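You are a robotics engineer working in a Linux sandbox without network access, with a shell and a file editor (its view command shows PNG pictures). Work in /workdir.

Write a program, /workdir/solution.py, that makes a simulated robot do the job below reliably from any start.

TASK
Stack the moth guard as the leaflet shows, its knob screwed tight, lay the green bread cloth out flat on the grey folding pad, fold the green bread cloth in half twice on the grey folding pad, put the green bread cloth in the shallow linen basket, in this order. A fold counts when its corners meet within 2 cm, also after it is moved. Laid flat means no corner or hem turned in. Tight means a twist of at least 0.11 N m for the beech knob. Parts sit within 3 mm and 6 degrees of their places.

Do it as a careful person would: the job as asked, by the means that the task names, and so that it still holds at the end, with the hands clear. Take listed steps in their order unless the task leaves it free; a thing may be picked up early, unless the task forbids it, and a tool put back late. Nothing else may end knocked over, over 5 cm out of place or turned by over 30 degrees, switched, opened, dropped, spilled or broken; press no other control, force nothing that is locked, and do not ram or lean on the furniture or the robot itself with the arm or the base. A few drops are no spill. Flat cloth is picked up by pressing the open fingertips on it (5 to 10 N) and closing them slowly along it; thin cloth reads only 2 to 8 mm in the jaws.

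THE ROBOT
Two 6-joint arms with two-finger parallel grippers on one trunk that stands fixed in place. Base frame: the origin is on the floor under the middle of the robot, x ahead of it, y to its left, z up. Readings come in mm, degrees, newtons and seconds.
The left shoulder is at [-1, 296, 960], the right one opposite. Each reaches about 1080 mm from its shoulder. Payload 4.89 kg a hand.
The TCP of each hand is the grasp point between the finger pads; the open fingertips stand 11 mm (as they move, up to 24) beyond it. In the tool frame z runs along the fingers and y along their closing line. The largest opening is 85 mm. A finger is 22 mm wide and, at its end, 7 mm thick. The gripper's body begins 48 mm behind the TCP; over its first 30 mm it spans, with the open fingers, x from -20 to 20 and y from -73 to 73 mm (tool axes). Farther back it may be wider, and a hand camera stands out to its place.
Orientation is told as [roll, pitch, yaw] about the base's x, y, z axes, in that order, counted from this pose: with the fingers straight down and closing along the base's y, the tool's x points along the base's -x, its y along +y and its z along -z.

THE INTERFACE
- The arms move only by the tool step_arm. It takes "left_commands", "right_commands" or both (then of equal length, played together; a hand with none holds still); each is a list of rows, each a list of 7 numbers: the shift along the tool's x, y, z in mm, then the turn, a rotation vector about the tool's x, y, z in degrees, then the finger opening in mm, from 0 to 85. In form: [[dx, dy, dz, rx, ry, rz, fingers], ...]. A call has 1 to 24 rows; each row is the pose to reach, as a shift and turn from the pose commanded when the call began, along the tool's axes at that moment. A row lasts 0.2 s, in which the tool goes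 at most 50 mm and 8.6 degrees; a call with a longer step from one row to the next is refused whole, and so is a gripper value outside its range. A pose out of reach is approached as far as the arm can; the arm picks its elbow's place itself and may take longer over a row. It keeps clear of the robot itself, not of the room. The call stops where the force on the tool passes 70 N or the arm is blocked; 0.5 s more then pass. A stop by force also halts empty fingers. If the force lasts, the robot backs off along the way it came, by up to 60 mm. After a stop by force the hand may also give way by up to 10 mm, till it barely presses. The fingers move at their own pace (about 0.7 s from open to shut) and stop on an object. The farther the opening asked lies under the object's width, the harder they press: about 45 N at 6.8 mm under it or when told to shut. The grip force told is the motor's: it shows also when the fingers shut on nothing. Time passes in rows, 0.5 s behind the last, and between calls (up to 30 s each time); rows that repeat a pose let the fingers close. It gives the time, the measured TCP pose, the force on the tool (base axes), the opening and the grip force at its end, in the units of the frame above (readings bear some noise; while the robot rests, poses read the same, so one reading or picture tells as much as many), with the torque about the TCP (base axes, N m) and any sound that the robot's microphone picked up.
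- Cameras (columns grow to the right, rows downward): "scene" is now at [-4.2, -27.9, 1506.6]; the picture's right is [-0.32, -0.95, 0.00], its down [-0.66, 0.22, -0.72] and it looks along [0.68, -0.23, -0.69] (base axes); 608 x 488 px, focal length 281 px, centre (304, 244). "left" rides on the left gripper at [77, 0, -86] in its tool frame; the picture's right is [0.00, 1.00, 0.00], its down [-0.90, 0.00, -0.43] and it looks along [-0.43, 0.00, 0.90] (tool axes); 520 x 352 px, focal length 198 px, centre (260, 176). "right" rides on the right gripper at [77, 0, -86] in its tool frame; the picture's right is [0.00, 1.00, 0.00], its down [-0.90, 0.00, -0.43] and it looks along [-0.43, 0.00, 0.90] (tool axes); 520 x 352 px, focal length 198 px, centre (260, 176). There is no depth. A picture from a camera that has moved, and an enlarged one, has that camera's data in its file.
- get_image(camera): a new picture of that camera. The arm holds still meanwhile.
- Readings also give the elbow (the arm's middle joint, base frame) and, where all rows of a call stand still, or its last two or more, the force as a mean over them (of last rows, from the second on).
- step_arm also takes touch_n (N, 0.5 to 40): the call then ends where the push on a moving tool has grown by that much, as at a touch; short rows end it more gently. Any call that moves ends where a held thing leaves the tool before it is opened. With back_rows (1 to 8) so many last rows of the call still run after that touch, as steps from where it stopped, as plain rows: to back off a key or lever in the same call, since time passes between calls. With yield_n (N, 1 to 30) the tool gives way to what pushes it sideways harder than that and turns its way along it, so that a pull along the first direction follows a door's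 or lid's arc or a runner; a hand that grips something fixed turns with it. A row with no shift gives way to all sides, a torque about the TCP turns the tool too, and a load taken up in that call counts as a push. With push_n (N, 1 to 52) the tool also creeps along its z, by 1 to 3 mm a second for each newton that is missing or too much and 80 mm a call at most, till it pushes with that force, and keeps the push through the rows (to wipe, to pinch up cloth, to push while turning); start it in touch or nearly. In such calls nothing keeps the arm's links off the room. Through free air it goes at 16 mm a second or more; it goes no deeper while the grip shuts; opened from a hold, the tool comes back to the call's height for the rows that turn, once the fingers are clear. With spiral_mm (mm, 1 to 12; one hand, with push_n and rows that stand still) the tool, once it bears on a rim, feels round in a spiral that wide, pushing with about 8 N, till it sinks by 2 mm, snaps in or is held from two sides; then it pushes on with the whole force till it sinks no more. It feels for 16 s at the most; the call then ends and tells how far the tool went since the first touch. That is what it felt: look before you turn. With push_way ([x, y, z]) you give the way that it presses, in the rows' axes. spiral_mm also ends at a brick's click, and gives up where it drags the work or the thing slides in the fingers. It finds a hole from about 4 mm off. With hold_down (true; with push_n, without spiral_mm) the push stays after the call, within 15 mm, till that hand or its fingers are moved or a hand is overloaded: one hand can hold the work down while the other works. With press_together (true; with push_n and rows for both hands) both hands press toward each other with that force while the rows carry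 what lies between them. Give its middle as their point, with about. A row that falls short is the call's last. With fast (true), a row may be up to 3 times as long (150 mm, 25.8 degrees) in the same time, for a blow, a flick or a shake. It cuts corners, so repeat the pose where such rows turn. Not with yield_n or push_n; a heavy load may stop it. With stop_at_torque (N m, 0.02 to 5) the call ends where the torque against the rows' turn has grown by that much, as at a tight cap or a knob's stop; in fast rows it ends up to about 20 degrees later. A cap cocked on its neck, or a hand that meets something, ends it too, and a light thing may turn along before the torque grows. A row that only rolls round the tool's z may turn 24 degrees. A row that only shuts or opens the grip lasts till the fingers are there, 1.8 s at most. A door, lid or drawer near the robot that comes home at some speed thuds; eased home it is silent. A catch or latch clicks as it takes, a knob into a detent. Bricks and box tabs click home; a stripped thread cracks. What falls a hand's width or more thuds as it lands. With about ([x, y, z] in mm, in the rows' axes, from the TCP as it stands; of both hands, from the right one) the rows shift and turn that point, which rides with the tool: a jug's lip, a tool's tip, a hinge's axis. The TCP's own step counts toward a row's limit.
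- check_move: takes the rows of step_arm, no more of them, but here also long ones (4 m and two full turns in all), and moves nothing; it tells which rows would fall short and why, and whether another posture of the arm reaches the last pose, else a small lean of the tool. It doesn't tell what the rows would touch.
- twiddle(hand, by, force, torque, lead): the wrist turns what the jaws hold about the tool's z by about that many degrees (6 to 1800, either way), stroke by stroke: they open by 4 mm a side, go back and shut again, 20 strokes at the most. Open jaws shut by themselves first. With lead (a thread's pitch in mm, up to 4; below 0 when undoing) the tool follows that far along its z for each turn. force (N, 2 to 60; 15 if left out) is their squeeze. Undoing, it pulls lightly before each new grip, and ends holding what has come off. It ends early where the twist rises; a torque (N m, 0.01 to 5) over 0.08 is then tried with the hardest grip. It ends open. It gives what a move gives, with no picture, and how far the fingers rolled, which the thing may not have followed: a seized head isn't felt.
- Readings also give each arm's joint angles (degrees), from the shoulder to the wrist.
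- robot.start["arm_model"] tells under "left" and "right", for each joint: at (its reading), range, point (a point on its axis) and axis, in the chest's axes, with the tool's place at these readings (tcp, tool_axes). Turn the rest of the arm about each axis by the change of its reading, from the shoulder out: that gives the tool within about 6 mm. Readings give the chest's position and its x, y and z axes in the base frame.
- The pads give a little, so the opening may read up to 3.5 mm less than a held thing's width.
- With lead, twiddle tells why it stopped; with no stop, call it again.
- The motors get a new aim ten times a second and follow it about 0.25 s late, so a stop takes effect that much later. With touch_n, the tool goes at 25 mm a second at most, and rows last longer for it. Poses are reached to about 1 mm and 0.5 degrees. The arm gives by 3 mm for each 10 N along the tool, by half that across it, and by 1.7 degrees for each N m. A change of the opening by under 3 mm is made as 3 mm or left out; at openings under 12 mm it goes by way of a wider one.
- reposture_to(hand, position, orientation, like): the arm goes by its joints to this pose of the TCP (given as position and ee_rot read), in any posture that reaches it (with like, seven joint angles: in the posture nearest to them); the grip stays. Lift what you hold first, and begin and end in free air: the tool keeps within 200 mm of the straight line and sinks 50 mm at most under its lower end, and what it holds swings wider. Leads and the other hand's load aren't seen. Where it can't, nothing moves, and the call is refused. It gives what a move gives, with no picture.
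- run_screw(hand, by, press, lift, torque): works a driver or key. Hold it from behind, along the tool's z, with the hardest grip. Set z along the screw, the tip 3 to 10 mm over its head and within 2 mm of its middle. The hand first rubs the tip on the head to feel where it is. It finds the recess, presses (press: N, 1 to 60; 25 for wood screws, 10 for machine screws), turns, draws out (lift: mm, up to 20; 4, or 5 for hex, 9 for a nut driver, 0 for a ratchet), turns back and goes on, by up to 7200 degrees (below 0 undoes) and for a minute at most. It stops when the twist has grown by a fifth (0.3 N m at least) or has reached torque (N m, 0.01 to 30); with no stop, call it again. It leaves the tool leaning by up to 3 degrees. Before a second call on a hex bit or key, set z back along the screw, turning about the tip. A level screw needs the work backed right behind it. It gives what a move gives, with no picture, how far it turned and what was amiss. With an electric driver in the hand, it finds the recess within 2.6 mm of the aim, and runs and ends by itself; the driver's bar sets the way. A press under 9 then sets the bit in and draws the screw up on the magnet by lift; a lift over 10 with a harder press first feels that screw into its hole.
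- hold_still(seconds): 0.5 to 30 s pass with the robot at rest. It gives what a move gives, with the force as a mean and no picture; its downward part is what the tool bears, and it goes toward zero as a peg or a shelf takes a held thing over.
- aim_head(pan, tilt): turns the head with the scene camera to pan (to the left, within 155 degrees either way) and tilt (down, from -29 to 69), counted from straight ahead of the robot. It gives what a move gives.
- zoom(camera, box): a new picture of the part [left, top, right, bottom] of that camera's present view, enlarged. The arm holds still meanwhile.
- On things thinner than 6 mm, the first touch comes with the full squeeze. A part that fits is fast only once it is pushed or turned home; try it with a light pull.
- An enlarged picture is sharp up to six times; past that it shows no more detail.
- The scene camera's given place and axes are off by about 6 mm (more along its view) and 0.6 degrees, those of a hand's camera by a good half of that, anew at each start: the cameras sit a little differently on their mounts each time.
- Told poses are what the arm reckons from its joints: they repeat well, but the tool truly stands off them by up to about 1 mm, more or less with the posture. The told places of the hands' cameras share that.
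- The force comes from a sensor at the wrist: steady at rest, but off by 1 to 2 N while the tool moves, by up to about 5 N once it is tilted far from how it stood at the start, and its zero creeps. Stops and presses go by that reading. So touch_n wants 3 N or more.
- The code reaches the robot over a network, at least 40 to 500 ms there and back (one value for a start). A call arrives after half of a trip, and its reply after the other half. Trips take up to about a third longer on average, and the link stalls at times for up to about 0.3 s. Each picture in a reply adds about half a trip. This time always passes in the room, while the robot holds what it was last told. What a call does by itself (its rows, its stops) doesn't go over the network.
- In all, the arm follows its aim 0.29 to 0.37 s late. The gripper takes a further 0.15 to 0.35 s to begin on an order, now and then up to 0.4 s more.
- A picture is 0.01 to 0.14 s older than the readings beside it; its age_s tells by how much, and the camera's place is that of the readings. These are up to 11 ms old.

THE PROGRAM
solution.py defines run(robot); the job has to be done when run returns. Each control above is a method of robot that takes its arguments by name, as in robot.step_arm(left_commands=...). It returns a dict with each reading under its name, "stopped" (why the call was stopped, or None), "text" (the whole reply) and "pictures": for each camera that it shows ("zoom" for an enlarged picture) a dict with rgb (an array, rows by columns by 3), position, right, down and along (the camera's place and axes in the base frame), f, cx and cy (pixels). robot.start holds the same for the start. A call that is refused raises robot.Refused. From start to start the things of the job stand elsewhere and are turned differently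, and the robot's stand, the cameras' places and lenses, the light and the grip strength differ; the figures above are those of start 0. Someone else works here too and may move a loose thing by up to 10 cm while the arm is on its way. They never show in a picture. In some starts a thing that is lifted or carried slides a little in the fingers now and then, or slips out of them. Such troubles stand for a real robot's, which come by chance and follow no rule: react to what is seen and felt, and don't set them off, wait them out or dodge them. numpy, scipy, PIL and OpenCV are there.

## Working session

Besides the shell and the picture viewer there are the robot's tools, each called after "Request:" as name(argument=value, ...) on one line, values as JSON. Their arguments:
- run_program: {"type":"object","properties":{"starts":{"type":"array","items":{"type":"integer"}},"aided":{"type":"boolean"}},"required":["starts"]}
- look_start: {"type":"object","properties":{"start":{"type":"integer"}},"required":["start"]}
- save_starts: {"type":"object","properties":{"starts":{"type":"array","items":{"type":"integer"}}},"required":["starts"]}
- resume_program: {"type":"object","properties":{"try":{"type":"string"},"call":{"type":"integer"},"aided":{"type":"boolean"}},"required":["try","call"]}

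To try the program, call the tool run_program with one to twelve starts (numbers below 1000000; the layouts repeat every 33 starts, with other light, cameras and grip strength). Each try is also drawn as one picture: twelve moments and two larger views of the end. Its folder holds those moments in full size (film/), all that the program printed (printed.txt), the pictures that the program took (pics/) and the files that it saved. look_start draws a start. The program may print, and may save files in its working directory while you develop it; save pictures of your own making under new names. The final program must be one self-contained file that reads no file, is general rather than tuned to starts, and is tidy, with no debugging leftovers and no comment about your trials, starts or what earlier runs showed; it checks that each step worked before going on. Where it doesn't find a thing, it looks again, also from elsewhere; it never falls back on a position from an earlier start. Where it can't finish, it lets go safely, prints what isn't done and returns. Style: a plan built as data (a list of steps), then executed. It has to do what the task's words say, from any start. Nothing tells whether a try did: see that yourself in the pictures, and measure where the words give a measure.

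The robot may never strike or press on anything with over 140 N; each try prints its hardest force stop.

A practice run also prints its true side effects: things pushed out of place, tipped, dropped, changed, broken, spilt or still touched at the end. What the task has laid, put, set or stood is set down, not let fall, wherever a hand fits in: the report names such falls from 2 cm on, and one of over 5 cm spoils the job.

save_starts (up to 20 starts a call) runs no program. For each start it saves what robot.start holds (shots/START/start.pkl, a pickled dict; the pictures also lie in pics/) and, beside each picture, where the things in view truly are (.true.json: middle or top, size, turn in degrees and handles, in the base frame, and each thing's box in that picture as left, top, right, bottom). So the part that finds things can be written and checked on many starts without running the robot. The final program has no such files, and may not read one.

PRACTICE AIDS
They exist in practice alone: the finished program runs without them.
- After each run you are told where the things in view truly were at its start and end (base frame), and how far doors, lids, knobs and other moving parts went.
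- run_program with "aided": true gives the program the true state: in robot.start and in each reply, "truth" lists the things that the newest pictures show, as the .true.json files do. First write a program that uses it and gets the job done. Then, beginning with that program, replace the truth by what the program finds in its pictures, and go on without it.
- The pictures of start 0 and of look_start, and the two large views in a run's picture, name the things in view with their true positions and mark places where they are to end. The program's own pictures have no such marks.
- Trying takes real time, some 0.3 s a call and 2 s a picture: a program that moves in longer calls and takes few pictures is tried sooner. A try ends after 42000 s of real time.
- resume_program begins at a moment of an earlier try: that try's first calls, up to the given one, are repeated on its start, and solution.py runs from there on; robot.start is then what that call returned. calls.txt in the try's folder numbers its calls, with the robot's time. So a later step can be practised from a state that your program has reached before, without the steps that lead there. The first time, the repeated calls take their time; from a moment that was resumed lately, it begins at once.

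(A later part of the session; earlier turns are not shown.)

```bash
cd /workdir && cat src/f_cloth.py
```

```text
# ---------------------------------------------------------------- the cloth

class Cloth:
    """Handles the cloth. Hands are placed by their tips; a hand's yaw is the way in which the cloth leaves it."""

    TIP = 20.0
    OVERHANG = 18.0
    GAP = 3.5
    INSET = 14.0

    def __init__(self, room):
        self.room, self.body = room, room.body
        self.side = 358.0
        self.splay = {"left": 45, "right": 45}
        self.lean = {"left": 48, "right": 48}
        self.edge = None

    def tip(self, hand):
        p, axes = self.body.aim[hand]
        return p + self.TIP * axes[:, 2]

    def span(self):
        return norm(self.tip("left") - self.tip("right"))

    def holds(self, hand):
        return self.body.opening[hand] == 0 and self.body.width(hand) > 1.0

    def check_hold(self, *hands):
        if not all(map(self.holds, hands)):
            raise Miss("the cloth has slipped from the jaws")

    def stance(self, hand, tip, yaw, opening=30):
        """The least leaning pose that brings a hand's tip to a place, and how easy it is."""
        radial, options = bearing(tip - self.body.reach[hand].base), []
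        for lean in range(0, 73, 4):
            for aside in (0, 20, -20, 40) if lean else (0,):
                axes = tool_axes(yaw, lean, radial + aside)
                pose = tip - self.TIP * axes[:, 2], axes
                options.append((pose, self.room.ease(hand, [pose], opening)))
                if options[-1][1] > 6:
                    return options[-1]
        return max(options, key=lambda option: option[1])

    def carry(self, *stops, **options):
        """Moves through stops that map hands to (tip, yaw)."""
        ways = {hand: [(*self.stance(hand, *stop[hand])[0], None) for stop in stops] for hand in stops[0]}
        return self.body.travel(ways, **options)

    def abreast(self, middle, span, yaw):
        """A stop with both hands side by side, facing a bearing."""
        return {hand: (middle + side * span / 2 * heading(yaw + 90), yaw - side * self.splay[hand])
                for hand, side in SIDES.items()}

    def lip(self, hand, place, opening=0, yaw=None, lean=None):
        """The row that puts the lower fingertip at a place, with one finger above the other and the camera outward."""
        yaw = self.edge.yaw if yaw is None else yaw
        axes = tool_axes(yaw - 90 * SIDES[hand], self.lean[hand] if lean is None else lean, yaw)
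        return place + axes @ [0, SIDES[hand] * opening / 2, -finger_length(opening)], axes, opening

    def feel_edge(self):
        """Finds the table's near edge with both hands, and how far they can lean there."""
        room, body, pad, points = self.room, self.body, self.room.pad, []
        for hand, side in SIDES.items():
            def row(x, z):
                return self.lip(hand, pad.at(x, 140 * side, z), 60, pad.yaw, 42)
            for x in -pad.half - np.array([38, 70, 100]):
                room.hop(hand, *row(x, 12))
                if not body.go(hand, *row(x, -10), touch_n=4, pace=4)["stopped"]:
                    break
            if not body.go(hand, *row(x + 48, -10), touch_n=3, pace=2)["stopped"]:
                raise Miss("the table's edge is not beside the pad")
            points.append(at_height(pad.at(0, 140 * side) + body.pose(hand)[0] - row(0, 0)[0], room.z))
            body.go(hand, body.aim[hand][0] - 15 * pad.x)
        self.edge = Frame(np.mean(points, 0), bearing(points[0] - points[1]) - 90)
        room.park(*HANDS)
        if abs(self.edge.yaw - pad.yaw) > 2.5:
            raise Miss("the table's edge does not run along the pad")
        for hand, side in SIDES.items():
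            for self.lean[hand] in (48, 45, 42, 39, 36, 32):
                way = [self.lip(hand, self.edge.at(x, y * side, z), opening)
                       for y in (0, 90, 190) for x, z, opening in ((-44, 250, 0), (-44, 10, 0), (-38, -26, 70))]
                if body.reaches(hand, room.over(hand, *way[0]) + way):
                    break

    def overview(self):
        """The cloth's outline; it is looked for on the pad first and then to both sides."""
        room = self.room
        for y in (0, -330, 200):
            outline = Outline(room.sweep(room.pad.at(0, y)), room.pad.at(0, y, 2))
            if outline.area > 8000:
                return outline
        raise Miss("the cloth is not in sight")

    def hover(self, places, opening, shift=0.0):
        """Brings open fingertips over the cloth; places maps hands to (place, yaw)."""
        room, ways = self.room, {}
        for hand, (place, yaw) in places.items():
            options = [tool_axes(yaw, lean) for lean in sorted(range(-40, 41, 8), key=abs)]
            options = [(at_height(place, room.z) - axes @ [-11 * np.sign(axes[2, 0].round(3)), 0, finger_length(opening)],
                        axes) for axes in options]
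            p, axes = max(options, key=lambda o: min(4, room.ease(hand, [o, (o[0] + shift, o[1])], opening)))
            ways[hand] = room.over(hand, p + 24 * UP, axes, opening)
        self.body.travel(ways)

    def press(self, *hands):
        """Sets the hovering fingertips on the cloth."""
        for hand in hands:
            if not self.body.go(hand, self.body.aim[hand][0] - 40 * UP, touch_n=4, pace=4)["stopped"]:
                raise Miss("the fingers have missed the table")

    def glide(self, hands, pivot, *stops):
        """Slides and turns the cloth under the fingertips, so that a point of it passes stops (place, angle);
        then lifts them."""
        body, track = self.body, [(np.zeros(3), 0.0)]
        for place, angle in stops:
            shift, turned = track[-1]
            track += [(shift + min(1, 1.6 * t) * (at_height(place - pivot, 0) - shift), turned + t * (angle - turned))
                      for t in np.linspace(0, 1, 2 + int(abs(angle - turned) / 7.5))[1:]]
        ways = {h: [(pivot + shift + turn(UP, angle) @ (body.aim[h][0] - pivot), turn(UP, angle) @ body.aim[h][1], None)
                    for shift, angle in track[1:]] for h in hands}
        body.travel(ways, pace=14, push_n=4, push_way=(-UP @ body.aim[hands[-1]][1]).tolist())
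        with suppress(Slip):
            body.travel({h: [(body.aim[h][0] + 40 * UP, None, None)] for h in hands})

    def swivel(self, middle, angle, place, rest):
        """Turns the cloth about its middle at a place, and slides it on to where it is to rest."""
        self.hover({"right": (middle, self.edge.yaw - 90 * round(angle / 240))}, 85)
        self.press("right")
        self.glide(["right"], middle, (place, angle), (rest, angle))

    def sight_end(self, hands, left, right):
        """Where the cloth's two near corners lie. One that is hidden is taken to be as far off as the other."""
        pictures, yaw, errors = [self.body.look(h) for h in hands], bearing(left - right) - 90, []
        for picture, corner, side in ((pictures[0], left, 1), (pictures[-1], right, -1)):
            with suppress(Miss):
                errors.append(near_corner(picture, corner, yaw, side) - corner)
        return (left + errors[0], right + errors[-1]) if errors else (left, right)

    def offer(self, left, right, y, overhang=OVERHANG):
        """Slides the end between two corners out over the table's edge; gives the width of that end."""
        end, width = Frame((left + right) / 2, bearing(left - right) - 90), norm(left - right)
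        wide = width > 0.75 * self.side
        across = {h: side * (width / 2 - 52) for h, side in SIDES.items()} if wide else {"right": 0}
        self.hover({h: (end.at(58, a), end.yaw) for h, a in across.items()}, 60 if wide else 85)
        left, right = self.sight_end(across, left, right)
        self.press(*across)
        self.glide(list(across), (left + right) / 2, (self.edge.at(-overhang, y), self.edge.yaw + 90 - bearing(left - right)))
        return norm(left - right)

    def clamp(self, across, overhang=OVERHANG):
        """Scoops the overhang up with the lower fingers and shuts the jaws on it; across maps hands to places."""
        room, body, edge, gap = self.room, self.body, self.edge, self.GAP

        def rows(hand, way):
            return [self.lip(hand, edge.at(-x, across[hand], z), opening) for x, z, opening in way]
        under = [(overhang + 14, -22, 70), (overhang, -30, 70), (gap, -30, 70)]
        body.travel({h: room.over(h, *rows(h, [(overhang + 14, 25, 70)])[0], height=110) + rows(h, under) for h in across})
        rise = [(0, -22, 62), (4, -13, 52), (4, -6, 42), (0, 0, 32), (0, 2, 24), (0, 3, 16), (0, 3, 8)] + 3 * [(0, 3, 0)]
        body.travel({h: rows(h, [(gap + out, z, opening) for out, z, opening in rise]) for h in across})
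        self.check_hold(*across)
        self.splay = {h: 90 for h in HANDS}

    def release(self, *hands):
        body = self.body
        body.travel({h: [(None, None, 56), (body.aim[h][0] + 70 * UP - 30 * body.aim[h][1][:, 2], None, None)]
                     for h in hands}, pace=20)

    def let_go(self):
        """Puts the cloth down on the pad if a hand may hold it, and takes both hands away."""
        room, body, pad = self.room, self.body, self.room.pad
        shut = [h for h in HANDS if body.opening[h] == 0 and body.width(h) < 20]
        for hand in HANDS:
            if hand not in shut:
                if pad.local(self.tip(hand))[0] < 25 - pad.half and self.tip(hand)[2] < room.z + 50:
                    body.go(hand, body.aim[hand][0] - 35 * pad.x + 8 * UP)
                room.park(hand)
        if any(self.tip(h)[2] > room.z + 25 or pad.local(self.tip(h))[0] < -200 for h in shut):
            span = np.clip(self.span(), 160, 220) * (len(shut) - 1)
            body.travel({h: [(body.aim[h][0] + 150 * (self.tip(h)[2] < room.z + 150) * UP, None, None)] for h in shut})
            stops = [self.abreast(pad.at(x, 20, z), span, pad.yaw) for x, z in ((-150, 500), (-70, 450), (-50, 300), (-70, 40))]
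            self.carry(*({h: stop[h] for h in shut} for stop in stops), pace=30)
        if shut:
            self.release(*shut)
            room.park(*HANDS)


class Spreader(Cloth):
    """Lays the cloth out flat: it finds corners by letting it hang, and lays it down from two of them."""

    BLUNT = 8.5

    def __init__(self, room):
        super().__init__(room)
        self.relays = 0

    def grab_heap(self, outline):
        """The right hand takes the cloth wherever it is thickest."""
        room, body = self.room, self.body
        depth = ndimage.distance_transform_edt(outline.mask & (self.edge.local(outline.plan.xy)[..., 0] > 0))
        inner = outline.plan.xy[depth > 0.8 * depth.max()]
        grips = [self.stance("right", at_height(random.choice(inner), room.z + 5), random.uniform(-30, 60), 60)
                 for _ in range(8)]
        p, axes = max(grips, key=lambda grip: min(grip[1], 6) - grip[0][1][2, 2])[0]
        room.hop("right", p + 90 * UP, axes, 56)
        body.travel({"right": [(p + z * UP, None, None) for z in range(44, -16, -4)]}, touch_n=3)
        body.go("right", opening=0, push_n=5)
        self.check_hold("right")
        body.go("right", body.reach["right"].nearest(p + 200 * UP, axes))

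    def sight_lowest(self, taker, holder, yaw, level):
        """Looks at the hanging cloth from three sides, level with its lowest point; gives the cloth's points."""
        room, body = self.room, self.body
        aim = at_height(self.tip(holder), level)
        for _ in range(4):
            self.check_hold(holder)
            pictures = []
            for turned in (-28, 28, 0):
                room.hop(taker, aim + 58 * UP - 165 * heading(yaw + turned), tool_axes(yaw + turned, 66), 85, height=0)
                pictures.append(body.look(taker, aim, 125))
            points = hanging_cloth(pictures, self.tip(holder), room.z + 60)
            lowest = lowest_tip(points, self.tip(holder))[2] if len(points) > 300 else aim[2] + 110
            if lowest > self.tip(holder)[2] - 70:
                break
            if lowest < room.z + 170:
                self.carry({holder: (self.tip(holder) + (room.z + 220 - lowest) * UP, -45 * SIDES[holder])})
                lowest = room.z + 220
            elif -85 < lowest - aim[2] < 20:
                return points
            aim[2] = lowest + 10
        raise Miss("the cloth does not hang from the hand")

    def take_lowest(self, taker, holder, height, length):
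        """One hand lifts the cloth and the other takes its lowest point."""
        room, body = self.room, self.body
        place = room.pad.at(-110, 40, height)
        yaw, level = bearing(place - body.reach[taker].base) - 8 * SIDES[taker], place[2] - length
        self.carry({holder: (place, -45 * SIDES[holder])})
        for bite in (20, 26, 32):
            points = self.sight_lowest(taker, holder, yaw, level)
            tip = lowest_tip(points, self.tip(holder))
            level = tip[2]
            near = points[(np.abs(points[:, 2] - level - bite) < 5) & (np.linalg.norm(points - tip, axis=1) < 55)]
            goal = near.mean(0) if len(near) else tip + bite * UP
            axes = max((tool_axes(yaw + turned, lean) for turned in (0, 15, -15) for lean in (74, 62)), key=lambda a: min(
                6, room.ease(taker, [(goal - back * a[:, 2] - 40 * UP, a) for back in (4, 110)], 70)))
            grip = goal - 4 * axes[:, 2]
            nearer = body.reach[taker].nearest(grip, axes, 8) - grip
            if norm(nearer) > 1:
                body.go(holder, body.aim[holder][0] + nearer, pace=12)
            below = grip + nearer - 40 * UP
            body.travel({taker: [(below - 100 * axes[:, 2], axes, 70), (below, None, None),
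                                 (below + 40 * UP, None, None), (None, None, None), (None, None, 0)]}, pace=30)
            if self.holds(taker):
                self.splay[taker] = 70
                return
            body.travel({taker: [(None, None, 70), (below, None, None), (below - 100 * axes[:, 2], None, None)]})
        raise Miss("the lowest corner of the cloth eludes the jaws")

    def hand_over(self, holder):
        """Both hands come level and one lets go."""
        room, body = self.room, self.body
        self.carry(self.abreast(room.pad.at(-110, 40 + 50 * SIDES[holder], 560), min(self.span() - 15, 220), room.pad.yaw))
        body.go(holder, opening=85)
        room.park(holder)

    def stretch(self, start, yaw, length):
        """Lifts the cloth by both grips, ready to be laid from a place, and draws it taut between them."""
        middle = start - 0.45 * length * heading(yaw) + (length + 70) * UP
        span = min(self.span() - 25, 380)
        self.carry(self.abreast(middle, span, wrap(yaw, 180)), pace=32)
        self.check_hold(*HANDS)
        self.carry(self.abreast(middle, min(span + 200, 1.45 * self.side), wrap(yaw, 180)), pace=4.5, touch_n=3)
        self.check_hold(*HANDS)

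    def lay(self, start, yaw, length, way, slack=0):
        """Lowers the stretched cloth from a place and draws it a way along the pad, so that it trails toward a bearing.
        Near the table the right hand comes inward by some slack."""
        span, facing, stops = self.span() - 10, wrap(yaw, 180), []
        for x, z in [*(length * np.array([(-0.03, 1.14), (0, 1.05), (0.14, 0.94), (0.4, 0.68), (0.85, 0.14)])), (way, 10)]:
            inward = slack * (z < 100)
            middle = start - x * heading(yaw) + z * UP + inward / 2 * heading(facing + 90)
            stops.append(self.abreast(middle, span - inward, facing))
        self.carry(*stops, pace=30)
        self.check_hold(*HANDS)

    def corner_toward(self, outline, way):
        """The outline's corner that juts out farthest toward a bearing: its tip and the way inward."""
        tip = outline.rim[np.argmax(outline.rim @ heading(way)[:2])]
        for corner in outline.corners:
            if norm(corner.tip - tip) < 25:
                return at_height(corner.tip, self.room.z), bearing(corner.inward)
        near = outline.plan.xy[outline.mask & (np.linalg.norm(outline.plan.xy - tip, axis=-1) < 45)]
        return at_height(tip, self.room.z), bearing(near.mean(0) - tip)

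    def pinch(self, tip, inward):
        """The right hand takes a corner: one finger stands beside its hem, and the other pushes the cloth against it."""
        body = self.body
        for opening, inset, beyond in ((38, 15, 3), (50, 22, 3), (44, 48, 0), (50, 72, -8)):
            place = tip + inset * heading(inward + 45) + (opening / 2 - beyond) * heading(inward - 45)
            self.hover({"right": (place, inward + 45)}, opening)
            self.press("right")
            p, axes = body.aim["right"]
            with suppress(Slip):
                body.play({"right": [(p, axes, opening), (p, axes, 0)]}, push_n=8, push_way=(-UP @ axes).tolist())
                body.go("right", p + 12 * UP, pace=4)
                if body.width("right") > 1.4:
                    self.splay["right"] = 90
                    return
            body.go("right", p + 12 * UP, opening=30)
        raise Miss("a corner of the cloth eludes the jaws")

    def regrip(self):
        """Gets two neighbouring corners into the hands, by way of a triangle laid down from two opposite ones."""
        for _ in range(3):
            for taker, holder in (HANDS[::-1], HANDS):
                self.hand_over(taker)
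                self.take_lowest(taker, holder, 660, 400)
            if self.span() > self.side:
                break
        yaw = self.room.pad.yaw + 215
        track = self.room.pad.at(-30, 0) + 232 * heading(yaw), yaw, 0.7 * self.side
        self.stretch(*track)
        self.lay(*track, 240, slack=80)
        self.release("right")
        outline = self.overview()
        offsets = outline.rim - self.tip("left")[:2]
        apart = np.linalg.norm(offsets, axis=1)
        angles = np.degrees(np.arctan2(offsets[:, 1], offsets[:, 0]))
        self.pinch(*self.corner_toward(outline, angles[apart > 0.6 * apart.max()].min() - 35))
        self.splay["left"] = 0

    def spread(self):
        """Once the cloth hangs open, lays it down with its held hem over the table's edge, where that falls open."""
        pad, edge = self.room.pad, self.edge
        track = pad.at(70, -10), edge.yaw, self.side - 20
        for _ in range(5):
            self.stretch(*track)
            tips = [self.tip(h) for h in HANDS]
            if sheet_cover(self.body.look("scene", np.mean(tips, 0) - 200 * UP, 300), *tips) > 0.3:
                self.lay(*track, edge.local(pad.centre)[0] + 144)
                return self.release("right")
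            self.regrip()
        raise Miss("the cloth does not hang open")

    def draw_back(self, outline):
        """Draws the part that hangs over the table's edge up onto the pad. The left hand lets go once the right
        one has the cloth under its fingers."""
        body, edge, quad = self.body, self.edge, Quad(outline, self.edge.yaw)
        places = edge.local(outline.plan.xy)
        inner = places[ndimage.distance_transform_edt(outline.mask & (places[..., 0] > 0)) > 42]
        if not len(inner):
            raise Miss("too little of the cloth lies on the table")
        askew = wrap(bearing(quad.corners[3] - quad.corners[2]) - 90 - edge.yaw)
        hem, length = quad.corners[2:].mean(0), quad.sides[2]
        if abs(askew) > 35 or abs(length / self.side - 1) > 0.07:
            askew, hem, length = 0, edge.at(inner[:, 0].max() + 42, (inner[:, 1].min() + inner[:, 1].max()) / 2), self.side
        goal = edge.at(max(length + 20, edge.local(hem)[0] + 14), -10)
        place = edge.at(*inner[np.argmin(np.linalg.norm(inner - edge.local(hem), axis=1))])
        self.hover({"right": (place, edge.yaw + askew)}, 70, at_height(goal - hem, 0))
        self.press("right")
        if body.opening["left"] == 0:
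            touching = body.aim["right"][0]
            body.go("right", touching - 4 * UP)
            self.release("left")
            self.room.park("left")
            with suppress(Slip):
                body.go("right", touching)
        self.glide(["right"], hem, (goal, -askew))

    def smooth(self, tip, outward):
        """Wipes a corner that stands up outward and presses it down."""
        self.hover({"right": (tip - 44 * outward, wrap(bearing(outward), 180))}, 0, 38 * outward)
        self.press("right")
        p = self.body.pose("right")[0]
        self.body.travel({"right": [(p + x * outward + z * UP, None, None) for x, z in ((0, 3), (38, 3), (38, -3), (38, 24))]},
                         pace=7)

    def bluntness(self, outline):
        """How much of its most blunt corner is missing, if the cloth is spread out; otherwise infinity."""
        quad = Quad(outline, self.edge.yaw)
        spread = (quad.sides.min() > 0.88 * self.side and np.ptp(quad.sides) < 24 and quad.skew < 18
                  and np.abs(quad.tips - quad.corners).max() < 24 and quad.ragged < 20 and min(quad.hems) > 0.8)
        return quad.blunt.max() if spread else math.inf

    def straight_hem(self, outline):
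        """The corners of a hem that lies straight, and the least turn that brings such a hem to the near side."""
        hems = [(at_height(a.tip, self.room.z), at_height(b.tip, self.room.z), wrap(self.edge.yaw + 90 - bearing(a.tip - b.tip)))
                for a in outline.corners for b in outline.corners
                if abs(norm(a.tip - b.tip) / self.side - 1) < 0.06 and left_of(b.tip - a.tip) @ (outline.middle - a.tip) > 0]
        return min(hems, key=lambda hem: abs(hem[2]), default=None)

    def take_hem(self, outline):
        """Turns a straight hem to the near side and takes its corners; tells whether there is one."""
        edge = self.edge
        for _ in range(4):
            hem = outline.area > 0.62 * self.side ** 2 and self.straight_hem(outline)
            if not hem:
                break
            left, right, angle = hem
            if abs(angle) < 25:
                half = self.offer(left, right, -15) / 2 - self.INSET
                self.clamp({h: side * half - 15 for h, side in SIDES.items()})
                self.body.travel({h: [(self.body.aim[h][0] + 90 * UP + 20 * edge.x, None, None)] for h in HANDS}, pace=24)
                return True
            middle = at_height(outline.middle, self.room.z)
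            depth = norm((left + right) / 2 - middle)
            self.swivel(middle, np.clip(1.1 * angle, -110, 110), edge.at(165, 15), edge.at(depth + 35, -5))
            outline = self.overview()
        return False

    def flatten(self):
        """Spreads the cloth and smooths its corners until it lies flat."""
        edge = self.edge
        self.room.posts.pop("cloth", None)
        lays = draws = wipes = 0
        while True:
            outline = self.overview()
            overhangs = edge.local(outline.rim)[:, 0].min() < 2
            if self.body.opening["left"] == 0 or overhangs and draws < 2:
                draws += 1
                self.draw_back(outline)
                continue
            bluntness = math.inf if overhangs else self.bluntness(outline)
            if bluntness < (6, 7, self.BLUNT)[wipes]:
                self.relays = 0
                return
            if bluntness < 20 and wipes < 2:
                wipes += 1
                quad = Quad(outline, edge.yaw)
                for tip in quad.tips[quad.blunt > 6]:
                    self.smooth(tip, unit(tip - quad.middle))
                continue
            if lays == 3:
                raise Miss("the cloth does not come to lie flat")
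            self.relays += 1
            if self.relays > 3 or not self.take_hem(outline):
                self.relays = 0
                self.grab_heap(outline)
                self.take_lowest("left", "right", 520, 200)
                self.regrip()
            self.spread()
            lays, draws, wipes = lays + 1, 0, 0
```

```bash
cd /workdir && cat src/g_fold.py src/h_plan.py exp/s2.py exp/mix.py exp/all.py exp/cloth.py
```

```text
class Folder(Spreader):
    """Folds the cloth and puts it away. Its near end is slid over the table's edge, so that the jaws get all layers."""

    TOLERANCE = {2: 20, 4: 30}
    SPINE = 26.0

    def __init__(self, room):
        super().__init__(room)
        self.sizes = {}

    def withdraw(self):
        """Opens both hands and draws their lower fingers out from under the hem."""
        ways, back = {}, -self.edge.x
        for hand, side in SIDES.items():
            p, axes = self.body.aim[hand]
            p = p + 13 * side * axes[:, 1]
            ways[hand] = [(p + shift, None, 30) for shift in (0, 0, 0, 40 * back + 6 * UP, 65 * back + 50 * UP)]
        self.body.travel(ways, pace=14)

    def double(self, quad, y, layers, lead):
        """Hangs the cloth by its near end, draws its lower half onto the pad and lays the upper half back on that.
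        The hands end ahead of the lower hem by a lead (x, y), since the held hem falls back when it is let go."""
        body, edge, length = self.body, self.edge, quad.sides[1::2].mean() - 3
        width = self.offer(*quad.corners[:2], y)
        half = width / 2 - self.INSET

        def move(frame, way, wider=0.0, **options):
            body.travel({h: [self.lip(h, frame.at(x, side * (half + wider), z), 0, frame.yaw) for x, z in way]
                         for h, side in SIDES.items()}, **options)
            self.check_hold(*HANDS)
        self.clamp({h: y + side * half for h, side in SIDES.items()})
        track = Frame(edge.at(0, y), edge.yaw)
        move(track, [(10, 50)])
        move(track, [(10, 50)], 9, touch_n=3, pace=0.6)
        half = max(half, self.span() / 2 - 1)
        move(track, [(46, length - 40), (36, length + 10), (-39, length + 10), (-39, length - 100)], pace=30)
        hem = 275 - 0.655 * length
        move(track, [(56, length - 105), (190, 0.62 * length), (275, 0.48 * length), (245, 0.38 * length),
                     (hem + 110, 0.3 * length), (hem + 72, 0.2 * length)], pace=22)
        left, right = (track.at(hem + 10, side * width / 2, layers) for side in SIDES.values())
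        for way in ([(11, 58)], [(3, 34), (0, 9 + 2 * layers), (-3, 9 + 2 * layers)]):
            left, right = self.sight_end(HANDS, left, right)
            end = Frame(at_height((left + right) / 2, self.room.z), bearing(left - right) - 90)
            move(Frame(end.at(*lead), end.yaw), way, pace=14)
        self.withdraw()
        self.room.park("left")

    def misfit(self, quad, layers):
        """About how far the corners of the folded cloth are apart, from how much larger it is than it should be."""
        width, depth = self.sizes[layers]
        if layers == 2 and quad.sides[0] < quad.sides[1]:
            width, depth = depth, width
        excess = np.abs(quad.sides - [width, depth, width, depth])
        halved = np.array([width, depth]) < 0.75 * self.side
        return max(norm(excess.reshape(2, 2).max(0) * (1 + halved)), quad.blunt.max(), quad.ragged)

    def inspect(self, layers, outline=None):
        quad = Quad(outline or self.overview(), self.edge.yaw)
        if self.misfit(quad, layers) > self.TOLERANCE[layers]:
            raise Undone("the corners of the cloth do not meet")
        return quad

    def fold_once(self):
        outline = self.overview()
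        if self.bluntness(outline) > self.BLUNT + 1.5:
            raise Undone("the cloth does not lie flat")
        quad = Quad(outline, self.edge.yaw)
        self.sizes[2] = quad.sides[2] + 2, quad.sides[1::2].mean() / 2 - 1
        self.double(quad, -15, 1, (self.OVERHANG + 6, -5))
        self.inspect(2)

    def fold_again(self):
        edge, quad = self.edge, self.inspect(2)
        if quad.sides[0] > quad.sides[1]:
            place = edge.at(quad.sides[0] / 2 + 18, 40)
            self.swivel(quad.middle, edge.yaw + 95 - quad.yaw, place, place)
            quad = self.inspect(2)
        self.sizes[4] = quad.sides[::2].mean() + 2, quad.sides[1::2].mean() / 2 - 2
        self.double(quad, 72, 2, (self.OVERHANG + 9, 5))
        self.inspect(4)

    def dangle(self, frame, x, z):
        """The least leaning row in which the right hand holds the folded cloth at a place."""
        rows = [self.lip("right", frame.at(x, 0, z), 0, frame.yaw, lean) for lean in range(15, 66, 5)]
        return max(rows, key=lambda row: min(8, self.body.reach["right"].margin(*row[:2])))

    def way_in(self, inner, near, length):
        return [(inner + 30, length + 70), (inner + 30, length + 15), (inner - 55, length + 5), (-10, 0.72 * length),
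                (near + 15, 50), (near, 13)]

    def stow(self):
        """Carries the folded cloth by its last crease and draws it over the basket's far rim onto its floor."""
        room, body, edge = self.room, self.body, self.edge
        room.find_basket()
        quad = self.inspect(4)
        if edge.local(quad.middle)[1] < -room.pad.half:
            raise Undone("the cloth has left the pad")
        if quad.hems[0] > quad.hems[2]:
            self.swivel(quad.middle, edge.yaw + 185 - quad.yaw, edge.at(160, 20), edge.at(130, 0))
            quad = self.inspect(4)
        self.offer(*quad.corners[:2], 0, self.SPINE)
        self.clamp({"right": 0}, self.SPINE)
        length = quad.sides[1] - self.SPINE + self.GAP
        way = [self.lip("right", edge.at(10, 0, 60), lean=38), self.dangle(edge, 65, length), self.dangle(edge, 85, length + 90)]
        body.travel({"right": way + [self.dangle(room.basket, -30, length + 90)]}, pace=24)
        room.see_basket(body.look("right"))
        floor, inner = Frame(at_height(room.basket.centre, room.z + 5), room.basket.yaw), room.basket.half - 8
        near = self.SPINE - self.GAP - min(inner - 20, quad.sides[1] / 2 + 12)
        body.travel({"right": [self.dangle(floor, x, z) for x, z in self.way_in(inner, near, length)]}, pace=20)
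        self.check_hold("right")
        p, axes = body.aim["right"]
        body.travel({"right": [(p - t * (70 * axes[:, 2] + 10 * floor.x), None, 18) for t in (0, 0, 0, 1)]}, pace=12)
        picture = room.view("right", floor.centre, 400, 190)
        room.see_basket(picture)
        quad = self.inspect(4, Outline(picture, floor.at(0, 0, 4)))
        if np.abs(room.basket.local(quad.corners)).max() > room.basket.half:
            raise Undone("the cloth lies over the basket's rim")
        room.park(*HANDS)


# ---------------------------------------------------------------- the plan

LEAFLET = [RING, CAPSULE, RING, CAPSULE, RING, CAPSULE, RING]
Step = namedtuple("Step", "goal action let_go tries")


def make_plan(room):
    guard, cloth = Guard(room, LEAFLET), Folder(room)
    rest = partial(room.park, *HANDS)
    return [
        Step("measure the hand cameras", room.calibrate, rest, 2),
        Step("find the pad and the basket", room.survey, rest, 3),
        *(Step(f"stack part {number}, a {kind.name}", partial(guard.stack, kind), guard.let_go, 6)
          for number, kind in enumerate(LEAFLET, 1)),
        Step("screw the knob tight", guard.screw_knob, guard.let_go, 6),
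        Step("find the table's edge", cloth.feel_edge, cloth.let_go, 3),
        Step("lay the cloth out flat", cloth.flatten, cloth.let_go, 12),
        Step("fold the cloth in half", cloth.fold_once, cloth.let_go, 10),
        Step("fold the cloth in half again", cloth.fold_again, cloth.let_go, 7),
        Step("put the cloth in the basket", cloth.stow, cloth.let_go, 5),
    ]


def execute(plan):
    """Does the steps in order, going back when an earlier result is lost; gives the steps that are not done."""
    misses, index = [0] * len(plan), 0
    while index < len(plan):
        step = plan[index]
        try:
            step.action()
            index += 1
        except Miss as miss:
            print(f"Could not {step.goal}: {miss}.")
            for _ in range(3):
                with suppress(Miss):
                    step.let_go()
                    break
            misses[index] += 1
            spent = misses[index] >= step.tries
            index -= isinstance(miss, Undone)
            if spent:
                break
    return plan[index:]


def run(robot):
    left = execute(make_plan(Room(Body(robot))))
    print("Not done: " + "; ".join(step.goal for step in left) if left else "The job is done.")
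def tr(C,tag,cam='scene'):
    b=C.body
    if cam=='scene': b.look('scene',C.tip('right')+[40,0,-60],190)
    else: b.look(cam)
    c=T3(C); say(tag,'mean',(c.mean(0)).round(),(c-c.mean(0)).round(),'max %.0f'%np.linalg.norm(c[:,None]-c,axis=-1).max(),b.width('right'))
def _run(robot):
    room,plan=setup(robot); self=_G['C']; body=room.body; edge=self.edge
    quad=self.inspect(4); V=int(_os.getcwd().split('/')[-1][:3])-36; say('V',V)
    self.offer(*quad.corners[:2], 0, self.SPINE); tr(self,'offer')
    self.clamp({"right": 0}, self.SPINE); tr(self,'clamp')
    L=length = quad.sides[1] - self.SPINE + self.GAP
    floor, inner = Frame(at_height(room.basket.centre, room.z + 5), room.basket.yaw), room.basket.half - 8
    near = self.SPINE - self.GAP - min(inner - 20, quad.sides[1] / 2 + 12); say('inner',inner,near,edge.local(floor.centre))
    def mv(fr,way,lean=None):
        for x,z in way:
            body.travel({'right':[self.dangle(fr,x,z) if lean is None else self.lip('right',fr.at(x,0,z),0,fr.yaw,lean)]},pace=20); tr(self,f'{x:.0f},{z:.0f}')
    rim=inner+4; r=L-(38,38,28)[V-2]
    body.travel({'right':[self.lip("right", edge.at(10, 0, 60), lean=38), self.dangle(edge, 65, length), self.dangle(edge, 85, length + 90),self.dangle(floor,inner+50,L+70)]},pace=24); tr(self,'hang')
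    arc=[(rim-r*math.cos(math.radians(a)),42+r*math.sin(math.radians(a))) for a in(80,55,30,8)]
    mv(floor,[(inner+50,42+r)]+arc[:2]); mv(floor,arc[2:],42)
    if V==3: mv(floor,[(rim-r+8,16)],42)
    body.travel({'right':[self.lip('right',floor.at(rim-L-12,0,(55,20,55)[V-2]),0,floor.yaw,36)]},pace=6); tr(self,'off')
    mv(floor,[(near,12)],28)
    p, axes = body.aim["right"]
    body.travel({"right": [(p - t * (70 * axes[:, 2] + 10 * floor.x), None, 18) for t in (0, 0, 0, 1)]}, pace=12); tr(self,'rel')
# guard only for starts 495..527, cloth only otherwise
_LIMIT=3000
_c2=Body.call
def _timed(self,name,**k):
    if _time.time()-_T0>_LIMIT: raise RuntimeError('time')
    return _c2(self,name,**k)
Body.call=_timed
if _START%2:
    Folder.way_in=lambda s,inner,near,L:[(inner-30,L+60),(inner-25,L-8),(inner-65,L-20),(inner-110,.7*L),(near+25,.35*L),(near,13)]
def _run(robot):
    room=Room(Body(robot)); plan=make_plan(room); execute(plan[:2])
    if _START//1000%2==0: part=plan[2:10]
    else:
        part=plan[10:]; c=room.pad.at(-70,275); room.posts['guard']=[(*c[:2],room.z+25,40),(*c[:2],room.z+175,35)]
    try: say('LEFT',[s.goal[:12] for s in execute(part)][:1])
    except RuntimeError: say('TIME')
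_LIMIT=5400
_c2=Body.call
def _timed(self,name,**k):
    if _time.time()-_T0>_LIMIT: raise RuntimeError('time')
    return _c2(self,name,**k)
Body.call=_timed
def _run(robot):
    room=Room(Body(robot)); plan=make_plan(room)
    for part in ([s._replace(tries=3) for s in plan[:10]],plan[10:]):
        try: say('LEFT',[s.goal[:12] for s in execute(part)][:1])
        except RuntimeError: say('TIME'); return
        except Exception: say('CRASH',_tb.format_exc()[-500:].replace('\n',' ')[-330:]); plan[3].let_go()
# cloth only
_LIMIT=3300
_c2=Body.call
def _timed(self,name,**k):
    if _time.time()-_T0>_LIMIT: raise RuntimeError('time')
    return _c2(self,name,**k)
Body.call=_timed
def _run(robot):
    room=Room(Body(robot)); plan=make_plan(room); execute(plan[:2])
    c=room.pad.at(-70,275); room.posts['guard']=[(*c[:2],room.z+25,40),(*c[:2],room.z+175,35)]
    try: say('LEFT',[s.goal[:12] for s in execute(plan[10:])][:1])
    except RuntimeError: say('TIME')
```

```bash
cd /workdir && cat src/d_outline.py src/b_room.py
```

```text
# ---------------------------------------------------------------- seeing the cloth

class Corner:
    """A true corner of the cloth with the hems that leave it, anticlockwise (+1) and clockwise (-1)."""

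    def __init__(self, tip, hems):
        self.tip, self.hems = tip, hems
        self.way = {s: unit(h[min(len(h) - 1, 22)] - tip) for s, h in hems.items()}
        self.inward = unit(self.way[1] + self.way[-1])
        self.length = {s: 2.0 * (len(h) - 1) for s, h in hems.items()}


class Outline:
    """The cloth from above: its rim every 2 mm, which parts of that are hem, and its true corners."""

    def __init__(self, picture, centre):
        plan = self.plan = Plan(picture, centre, 340)
        light, over_red, over_blue = log_colours(plan.rgb)
        green = over_red + 0.45 * over_blue
        middle = plan.seen & (np.abs(plan.xy - centre[:2]).max(-1) < 215)
        plain = np.percentile(green[middle], 20)
        tinted = green[middle & (green > plain + 0.14)]
        full = np.median(tinted) if tinted.size > 500 else plain + 0.3
        self.green = (green - plain) / (full - plain)
        self.light = light
        dyed = opened((self.green > 0.45) & plan.seen, 1)
        dyed = ndimage.binary_propagation(opened(self.green > 0.7, 4) & plan.seen, mask=closed(dyed, 9)) & dyed
        self.mask = ndimage.binary_fill_holes(largest(closed(dyed, 13)))
        self.area = float(self.mask.sum())
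        self.corners = []
        if self.area < 3000:
            return
        self.whole = not (ndimage.binary_dilation(self.mask, iterations=3) & ~plan.seen).any()
        self.middle = plan.xy[self.mask].mean(0)
        self.stripes = self.mask & opened(self.green < 0.4, 2)
        self.rim = self._trace()
        self.hem = self._hem_contrast()
        self.corners = self._find_corners()

    def _trace(self):
        found, _ = cv2.findContours(self.mask.astype(np.uint8), cv2.RETR_EXTERNAL, cv2.CHAIN_APPROX_NONE)
        rim = found[0][:, 0].astype(float)
        if cv2.contourArea(found[0], True) < 0:
            rim = rim[::-1]
        rim = ndimage.gaussian_filter1d(rim, 1.5, axis=0, mode="wrap")
        loop = np.vstack([rim, rim[:1]])
        run = np.r_[0, np.cumsum(np.linalg.norm(np.diff(loop, axis=0), axis=1))]
        marks = np.linspace(0, run[-1], int(run[-1] / 2), endpoint=False)
        return np.stack([np.interp(marks, run, loop[:, k]) for k in (0, 1)], -1) + self.plan.origin

    def _hem_contrast(self):
        """How plainly the stitched line of a hem runs beside each point of the rim."""
        smooth = ndimage.gaussian_filter1d(self.rim, 2.0, axis=0, mode="wrap")
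        ahead = np.roll(smooth, -2, 0) - np.roll(smooth, 2, 0)
        inward = left_of(ahead) / np.maximum(np.linalg.norm(ahead, axis=1, keepdims=True), 1e-6)
        depths = np.arange(2.0, 18.1, 0.5)
        strip = sample(self.light, smooth[:, None] + inward[:, None] * depths[:, None] - self.plan.origin)
        line = np.minimum(strip[:, :-14], strip[:, 14:]) - strip[:, 7:-7]
        line = ndimage.median_filter(ndimage.maximum_filter1d(line, 3, axis=1), (9, 1), mode="wrap")
        return line.max(1)

    def _find_corners(self):
        rim, count = self.rim, len(self.rim)
        ahead, behind = np.roll(rim, -12, 0) - np.roll(rim, -2, 0), np.roll(rim, 2, 0) - np.roll(rim, 12, 0)
        bend = np.degrees(np.arctan2((left_of(behind) * ahead).sum(1), (behind * ahead).sum(1)))
        jut = np.linalg.norm(rim - (np.roll(rim, 6, 0) + np.roll(rim, -6, 0)) / 2, axis=1) * np.sign(bend)
        peaks = np.flatnonzero((jut == ndimage.maximum_filter1d(jut, 15, mode="wrap")) & (bend > 58) & (bend < 122))
        kinks = (np.abs(bend) > 33) & (np.abs(jut) == ndimage.maximum_filter1d(np.abs(jut), 9, mode="wrap"))
        hemmed = self.hem > 0.035
        lost = ~ndimage.minimum_filter1d(ndimage.maximum_filter1d(hemmed, 13, mode="wrap"), 13, mode="wrap")
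        corners = []
        for peak in peaks:
            hems = {}
            for sense in (1, -1):
                order = (peak + sense * np.arange(min(count - 1, 190))) % count
                stops = np.flatnonzero((kinks | lost)[order[8:]])
                end = 8 + stops[0] if len(stops) else len(order) - 1
                near = np.flatnonzero(kinks[order[end:end + 8]])
                end += near[0] if len(near) else 0
                if end >= 16 and hemmed[order[7:16]].mean() > 0.6:
                    hems[sense] = rim[order[:end + 1]]
            if len(hems) == 2:
                corner = Corner(rim[peak], hems)
                spot = np.linalg.norm(self.plan.xy - corner.tip - 52 * corner.inward, axis=-1) < 36
                if self.stripes[spot].mean() > 0.06:
                    corners.append(corner)
        return corners


class Quad:
    """Four straight sides fitted to an outline. Seen toward a bearing, its corners are listed anticlockwise
    from the near left one, and its sides from the near one."""

    def __init__(self, outline, toward):
        rim = outline.rim
        yaw = toward + wrap(cv2.minAreaRect(rim.astype(np.float32))[2] - toward, 90)
        normals = np.array([heading(yaw + turned)[:2] for turned in (180, 270, 0, 90)])
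        offsets = (rim @ normals.T).max(0)
        for _ in range(6):
            apart = rim @ normals.T - offsets
            owner = np.argmax(apart, 1)
            for k in range(4):
                weights = (owner == k) / (1 + (apart[:, k] / 4) ** 2) + 1e-9
                across = np.linalg.eigh(np.cov(rim.T, aweights=weights, bias=True))[1][:, 0]
                normals[k] = across * np.sign(across @ normals[k])
                offsets[k] = np.average(rim, 0, weights) @ normals[k]
        self.corners = np.array([at_height(np.linalg.lstsq(normals[[k - 1, k]], offsets[[k - 1, k]], rcond=None)[0],
                                           outline.plan.z) for k in range(4)])
        self.sides = np.linalg.norm(np.roll(self.corners, -1, 0) - self.corners, axis=1)
        self.middle = self.corners.mean(0)
        self.yaw = bearing(self.corners[0] - self.corners[1]) - 90
        self.skew = abs(norm(self.corners[0] - self.corners[2]) - norm(self.corners[1] - self.corners[3]))
        self.tips = np.array([at_height(self._tip(rim, corner[:2]), outline.plan.z) for corner in self.corners])
        self.blunt = np.array([np.linalg.norm(rim - tip[:2], axis=1).min() for tip in self.tips])
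        self.ragged = np.abs((rim @ normals.T - offsets).max(1)).max()
        self.hems = [((outline.hem > 0.035) & (owner == k)).sum() / (1 + (owner == k).sum()) for k in range(4)]

    @staticmethod
    def _tip(rim, corner):
        """Where the stretches of the rim on both sides of a corner would meet."""
        nearest = np.argmin(np.linalg.norm(rim - corner, axis=1))
        runs = [rim[(nearest + sense * np.arange(9, 32)) % len(rim)] for sense in (1, -1)]
        normals = [np.linalg.eigh(np.cov(run.T))[1][:, 0] for run in runs]
        return corner + np.linalg.lstsq(normals, [n @ (run.mean(0) - corner) for n, run in zip(normals, runs)], 0.2)[0]


def cloth_edge(picture, start, end, outward, within):
    """How far outward of a line on the table the cloth's edge runs."""
    offsets = np.arange(-within, within, 0.5)
    pixels = picture.pixel(np.linspace(start, end, 25)[:, None] + offsets[:, None] * outward)
    seen = sample(np.pad(picture.free, 1).astype(float), pixels + 1) > 0.99
    green = np.where(seen, sample(tint(picture.rgb, "green"), pixels), np.nan)[:, seen.any(0)]
    if green.shape[1] > 20:
        green = np.nanpercentile(green, 65, axis=0)
        dyed = ndimage.binary_opening(green > np.percentile(green, 93) - 0.17, iterations=3)
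        if dyed.any() and not dyed[-8:].any():
            return offsets[seen.any(0)][dyed].max()
    raise Miss("the edge of the cloth is not where it should be")


def near_corner(picture, guess, yaw, side):
    """Where the cloth's near corner on a side lies, seen toward a bearing."""
    ahead, outward = heading(yaw), side * heading(yaw + 90)
    for first, last, within in ((20, 70, 45), (6, 30, 16)):
        guess = guess + outward * cloth_edge(picture, guess + first * ahead, guess + last * ahead, outward, within)
        guess = guess - ahead * cloth_edge(picture, guess - 5 * outward, guess - 0.8 * last * outward, -ahead, within)
    return guess


def hanging_cloth(pictures, grip, floor):
    """The points, 3 mm apart, within a few mm of which all the pictures show cloth hanging under a grip."""
    steps = np.arange(-150, 151, 3.0)
    points = np.stack(np.meshgrid(grip[0] + steps, grip[1] + steps, np.arange(floor, grip[2] - 30, 3.0)), -1)
    filled = np.ones(points.shape[:3], bool)
    for picture in pictures:
        green, over_red = tint(picture.rgb, "green"), log_colours(picture.rgb)[1]
        dyed = (green > np.median(green[picture.free]) + 0.12) & (over_red > np.median(over_red[picture.free]) + 0.04)
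        cloth = cv2.dilate(closed(opened(dyed, 1), 11).astype(np.uint8), disc(3)) > 0
        pixels = np.rint(picture.pixel(points[filled])).astype(int)
        column, row = np.clip(pixels, 0, picture.size - 1).T
        filled[filled] = cloth[row, column] & (pixels[:, 0] == column) & (pixels[:, 1] == row)
    return points[largest(filled)]


def lowest_tip(points, grip):
    """The lowest tip of hanging cloth, of those that are not far out from under the grip."""
    height = points[:, 2] + 0.5 * np.maximum(0, np.linalg.norm(points[:, :2] - grip[:2], axis=1) - 60)
    return points[np.linalg.norm(points - points[np.argmin(height)], axis=1) < 7].mean(0)


def sheet_cover(picture, left, right):
    """How much of a cloth's lower part is seen under each of two grips that hold it up."""
    across, down = np.meshgrid(np.arange(-220, 221, 4.0), np.arange(0, 430, 4.0))
    points = (left + right) / 2 + across[..., None] * unit(right - left) - down[..., None] * UP
    green = sample(blurred(tint(picture.rgb, "green"), 1.5), picture.pixel(points))
    plain, full = np.median(green[down > 370]), np.percentile(green[(np.abs(across) < 90) & (np.abs(down - 70) < 35)], 60)
    cloth = closed(opened(green > plain + max(0.1, (full - plain) / 2), 1), 6)
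    return min(cloth[(np.abs(across - 95 * side) < 28) & (np.abs(down - 215) < 35)].mean() for side in (1, -1))


# ---------------------------------------------------------------- the table and what stands on it

class Room:
    """The table, pad and basket; what a hand must keep clear of is listed as upright posts (x, y, top, radius)."""

    def __init__(self, body):
        self.body = body
        self.z = np.mean([body.pose(h)[0][2] for h in HANDS]) - 320
        self.pad = self.basket = None
        self.posts = {}

    def clearance(self, hand, p, axes, opening, ignore=()):
        """The gap in mm between a hand at a pose and the nearest thing."""
        balls = self.body.reach[hand].balls(np.asarray(p, float), axes, opening)
        gap = (balls[:, 2] - balls[:, 3])[balls[:, 3] > 15].min() - self.z
        posts = [post for name, group in self.posts.items() if name not in ignore for post in group]
        if posts:
            posts = np.array(posts, float)
            beside = np.linalg.norm(balls[:, None, :2] - posts[:, :2], axis=-1) - posts[:, 3]
            above = balls[:, 2:3] - posts[:, 2]
            apart = np.where((beside > 0) & (above > 0), np.hypot(beside, above), np.maximum(beside, above))
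            gap = min(gap, (apart - balls[:, 3:]).min())
        return float(gap)

    def ease(self, hand, poses, opening, ignore=()):
        """The least of spare reach and clearance over some poses; below zero they will not do."""
        return min(min(self.body.reach[hand].margin(p, axes), self.clearance(hand, p, axes, opening, ignore))
                   for p, axes in poses)

    def twist(self, hand, pose):
        """How far the wrist has to roll to get to a pose."""
        solve = self.body.reach[hand].solve
        return abs(solve(*pose)[1][6] - solve(*self.body.aim[hand])[1][6])

    def over(self, hand, p, axes, opening=None, height=225):
        """Waypoints up to a height above the table, across and down to a pose."""
        here, facing = self.body.aim[hand]
        stops = []
        for place, turned, wide in ((here, facing, None), (p, axes, opening)):
            if place[2] < self.z + height - 10:
                stops.append((self.body.reach[hand].nearest(at_height(place, self.z + height), turned), turned, wide))
        return self.body.route(hand, stops + [(p, axes, opening)])

    def hop(self, hand, p, axes, opening=None, height=225, **options):
        return self.body.travel({hand: self.over(hand, p, axes, opening, height)}, **options)

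    def park(self, *hands):
        """Takes hands out of the way, each in front of its own shoulder."""
        ways = {}
        for hand in hands:
            reach = self.body.reach[hand]
            place = at_height(reach.base + [380, -60 * reach.side, 0], self.z + 330)
            if norm(self.body.aim[hand][0] - place) > 40:
                ways[hand] = self.over(hand, place, tool_axes(0), 85)
        if ways:
            self.body.travel(ways)

    def view(self, hand, point, distance, radius=None, leans=(-6, 4, -16, 14, -26, 24, -38, 36), yaws=range(-180, 180, 30)):
        """A picture of a point from as nearly above as the hand gets."""
        poses = []
        for lean in leans:
            for yaw in yaws:
                axes = tool_axes(yaw, lean)
                camera = self.body.camera(hand, (np.zeros(3), axes))[0]
                pose = point - distance * (axes @ unit([-0.115, 0, 1])) - camera, axes
                cost = abs(lean + 6) + 0.08 * self.twist(hand, pose) - 10 * min(0, self.ease(hand, [pose], 85) - 8)
                poses.append((cost, pose))
        self.hop(hand, *min(poses, key=lambda option: option[0])[1], 85)
        return self.body.look(hand, point, radius) if radius else self.body.look(hand)

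    def sweep(self, point, height=450):
        """Two enlarged pictures from one place of the right hand's camera that together show the whole pad."""
        body, pictures = self.body, []
        stances = [tool_axes(self.pad.yaw, lean) for lean in (-8, 12)]
        stances = [(body.camera("right", (np.zeros(3), axes))[0], axes) for axes in stances]
        eye = point - 95 * self.pad.x + height * UP
        for camera, axes in 2 * stances:
            eye = body.reach["right"].nearest(eye - camera, axes, 8) + camera
        for (camera, axes), ahead in zip(stances, (-135, 100)):
            self.hop("right", eye - camera, axes, 85)
            pictures.append(body.look("right", point + ahead * self.pad.x, 195))
        return pictures

    def green_heaps(self, picture, near, half):
        """The middles of green patches on the table, the largest first."""
        plan = Plan(picture, at_height(near, self.z + 30), half, 4.0)
        green = tint(plan.rgb, "green")
        mask = plan.seen & (green - ndimage.median_filter(green[::8, ::8], 15).repeat(8, 0).repeat(8, 1)
                            [:len(green), :len(green)] > 0.14)
        labels, count = ndimage.label(opened(closed(mask, 3), 4))
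        patches = sorted((plan.xy[labels == k + 1] for k in range(count)), key=len, reverse=True)
        return [patch for patch in patches if len(patch) > 250]

    def calibrate(self):
        """Finds where the hand cameras sit, from their own fingers seen against several backgrounds."""
        body = self.body
        self.park(*HANDS)
        views = {h: [body.first[h]] for h in HANDS}
        body.camera_offset = {h: np.zeros(3) for h in HANDS}
        for yaw in (110, 55, -50, 0):
            body.travel({h: [(None, tool_axes(yaw * body.reach[h].side), 85)] for h in HANDS})
            for hand in HANDS:
                views[hand].append((body.look(hand), body.pose(hand), body.width(hand)))
        body.camera_offset = {h: camera_offset(views[h]) for h in HANDS}

    def survey(self):
        """Finds the table's height, the pad under the cloth and the basket."""
        self.park(*HANDS)
        heaps = self.green_heaps(self.body.look("scene"), np.array([520.0, 0, 0]), 680)
        ahead = [np.array([760.0, y, self.z]) for y in (-300, -80, -520)]
        for near in [at_height(heap.mean(0), self.z) for heap in heaps[:2]] + ahead:
            pictures = [self.view("right", near + [-70, y, 0], 500, leans=(0, 10, 20, 30), yaws=(0,)) for y in (0, -240)]
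            z = table_height(pictures, near, self.z + np.arange(-130, 130, 4.0))
            pad = Square(pictures[0], at_height(near, z), 190, (390, 490), "slate")
            heaps = self.green_heaps(pictures[0], pad.centre, 300)
            if pad.score > 0.2 and heaps:
                break
        else:
            raise Miss("the pad with the cloth is not in sight")
        self.posts["cloth"] = [(*xy, z + 85, 16) for xy in heaps[0][::24]]
        self.z = z
        self.z = self.touch(pad)
        pad = self.pad = Square(pictures[0], at_height(pad.centre, self.z), 40, (390, 490), "slate")
        self.posts["leaflet"] = [(*pad.at(pad.half + back, y)[:2], self.z + top, 30) for y in range(-304, 305, 38)
                                 for back, top in ((-50, 60), (-25, 130), (0, 200), (30, 280))]
        self.basket = Frame(pad.at(0, -pad.half - 160, BASKET_HEIGHT), pad.yaw)
        if not self.see_basket(pictures[1]):
            self.find_basket()
        self.park("right")

    def see_basket(self, picture):
        """Notes where the basket is, if a picture shows it."""
        basket = Square(picture, self.basket.centre, 190, (220, 315), "brown")
        if basket.score < 0.38:
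            return False
        self.basket = basket
        edge = np.linspace(-1, 1, 17) * basket.half
        self.posts["basket"] = [(*basket.at(*xy)[:2], self.z + BASKET_HEIGHT + 5, 9) for along in edge
                                for side in edge[[0, -1]] for xy in ((along, side), (side, along))]
        return True

    def find_basket(self):
        for shift in ((0, 0), (-80, 60), (80, -60), (-60, -120)):
            if self.see_basket(self.view("right", self.basket.at(*shift), 400)):
                return
        raise Miss("the basket is not in sight")

    def touch(self, pad):
        """The pad's height, felt on a bare spot."""
        axes = tool_axes(0)
        spots = [pad.at(x, y, finger_length(0)) for x in (-180, -120, -50) for y in range(-120, 121, 40)]
        spot = max(spots, key=lambda p: self.ease("right", [(p, axes)], 0))
        self.hop("right", spot + 24 * UP, axes, 0)
        if not self.body.go("right", spot - 48 * UP, touch_n=3, pace=2)["stopped"]:
            raise Miss("the pad is not where it was seen")
        return self.body.pose("right")[0][2] - finger_length(0)
```

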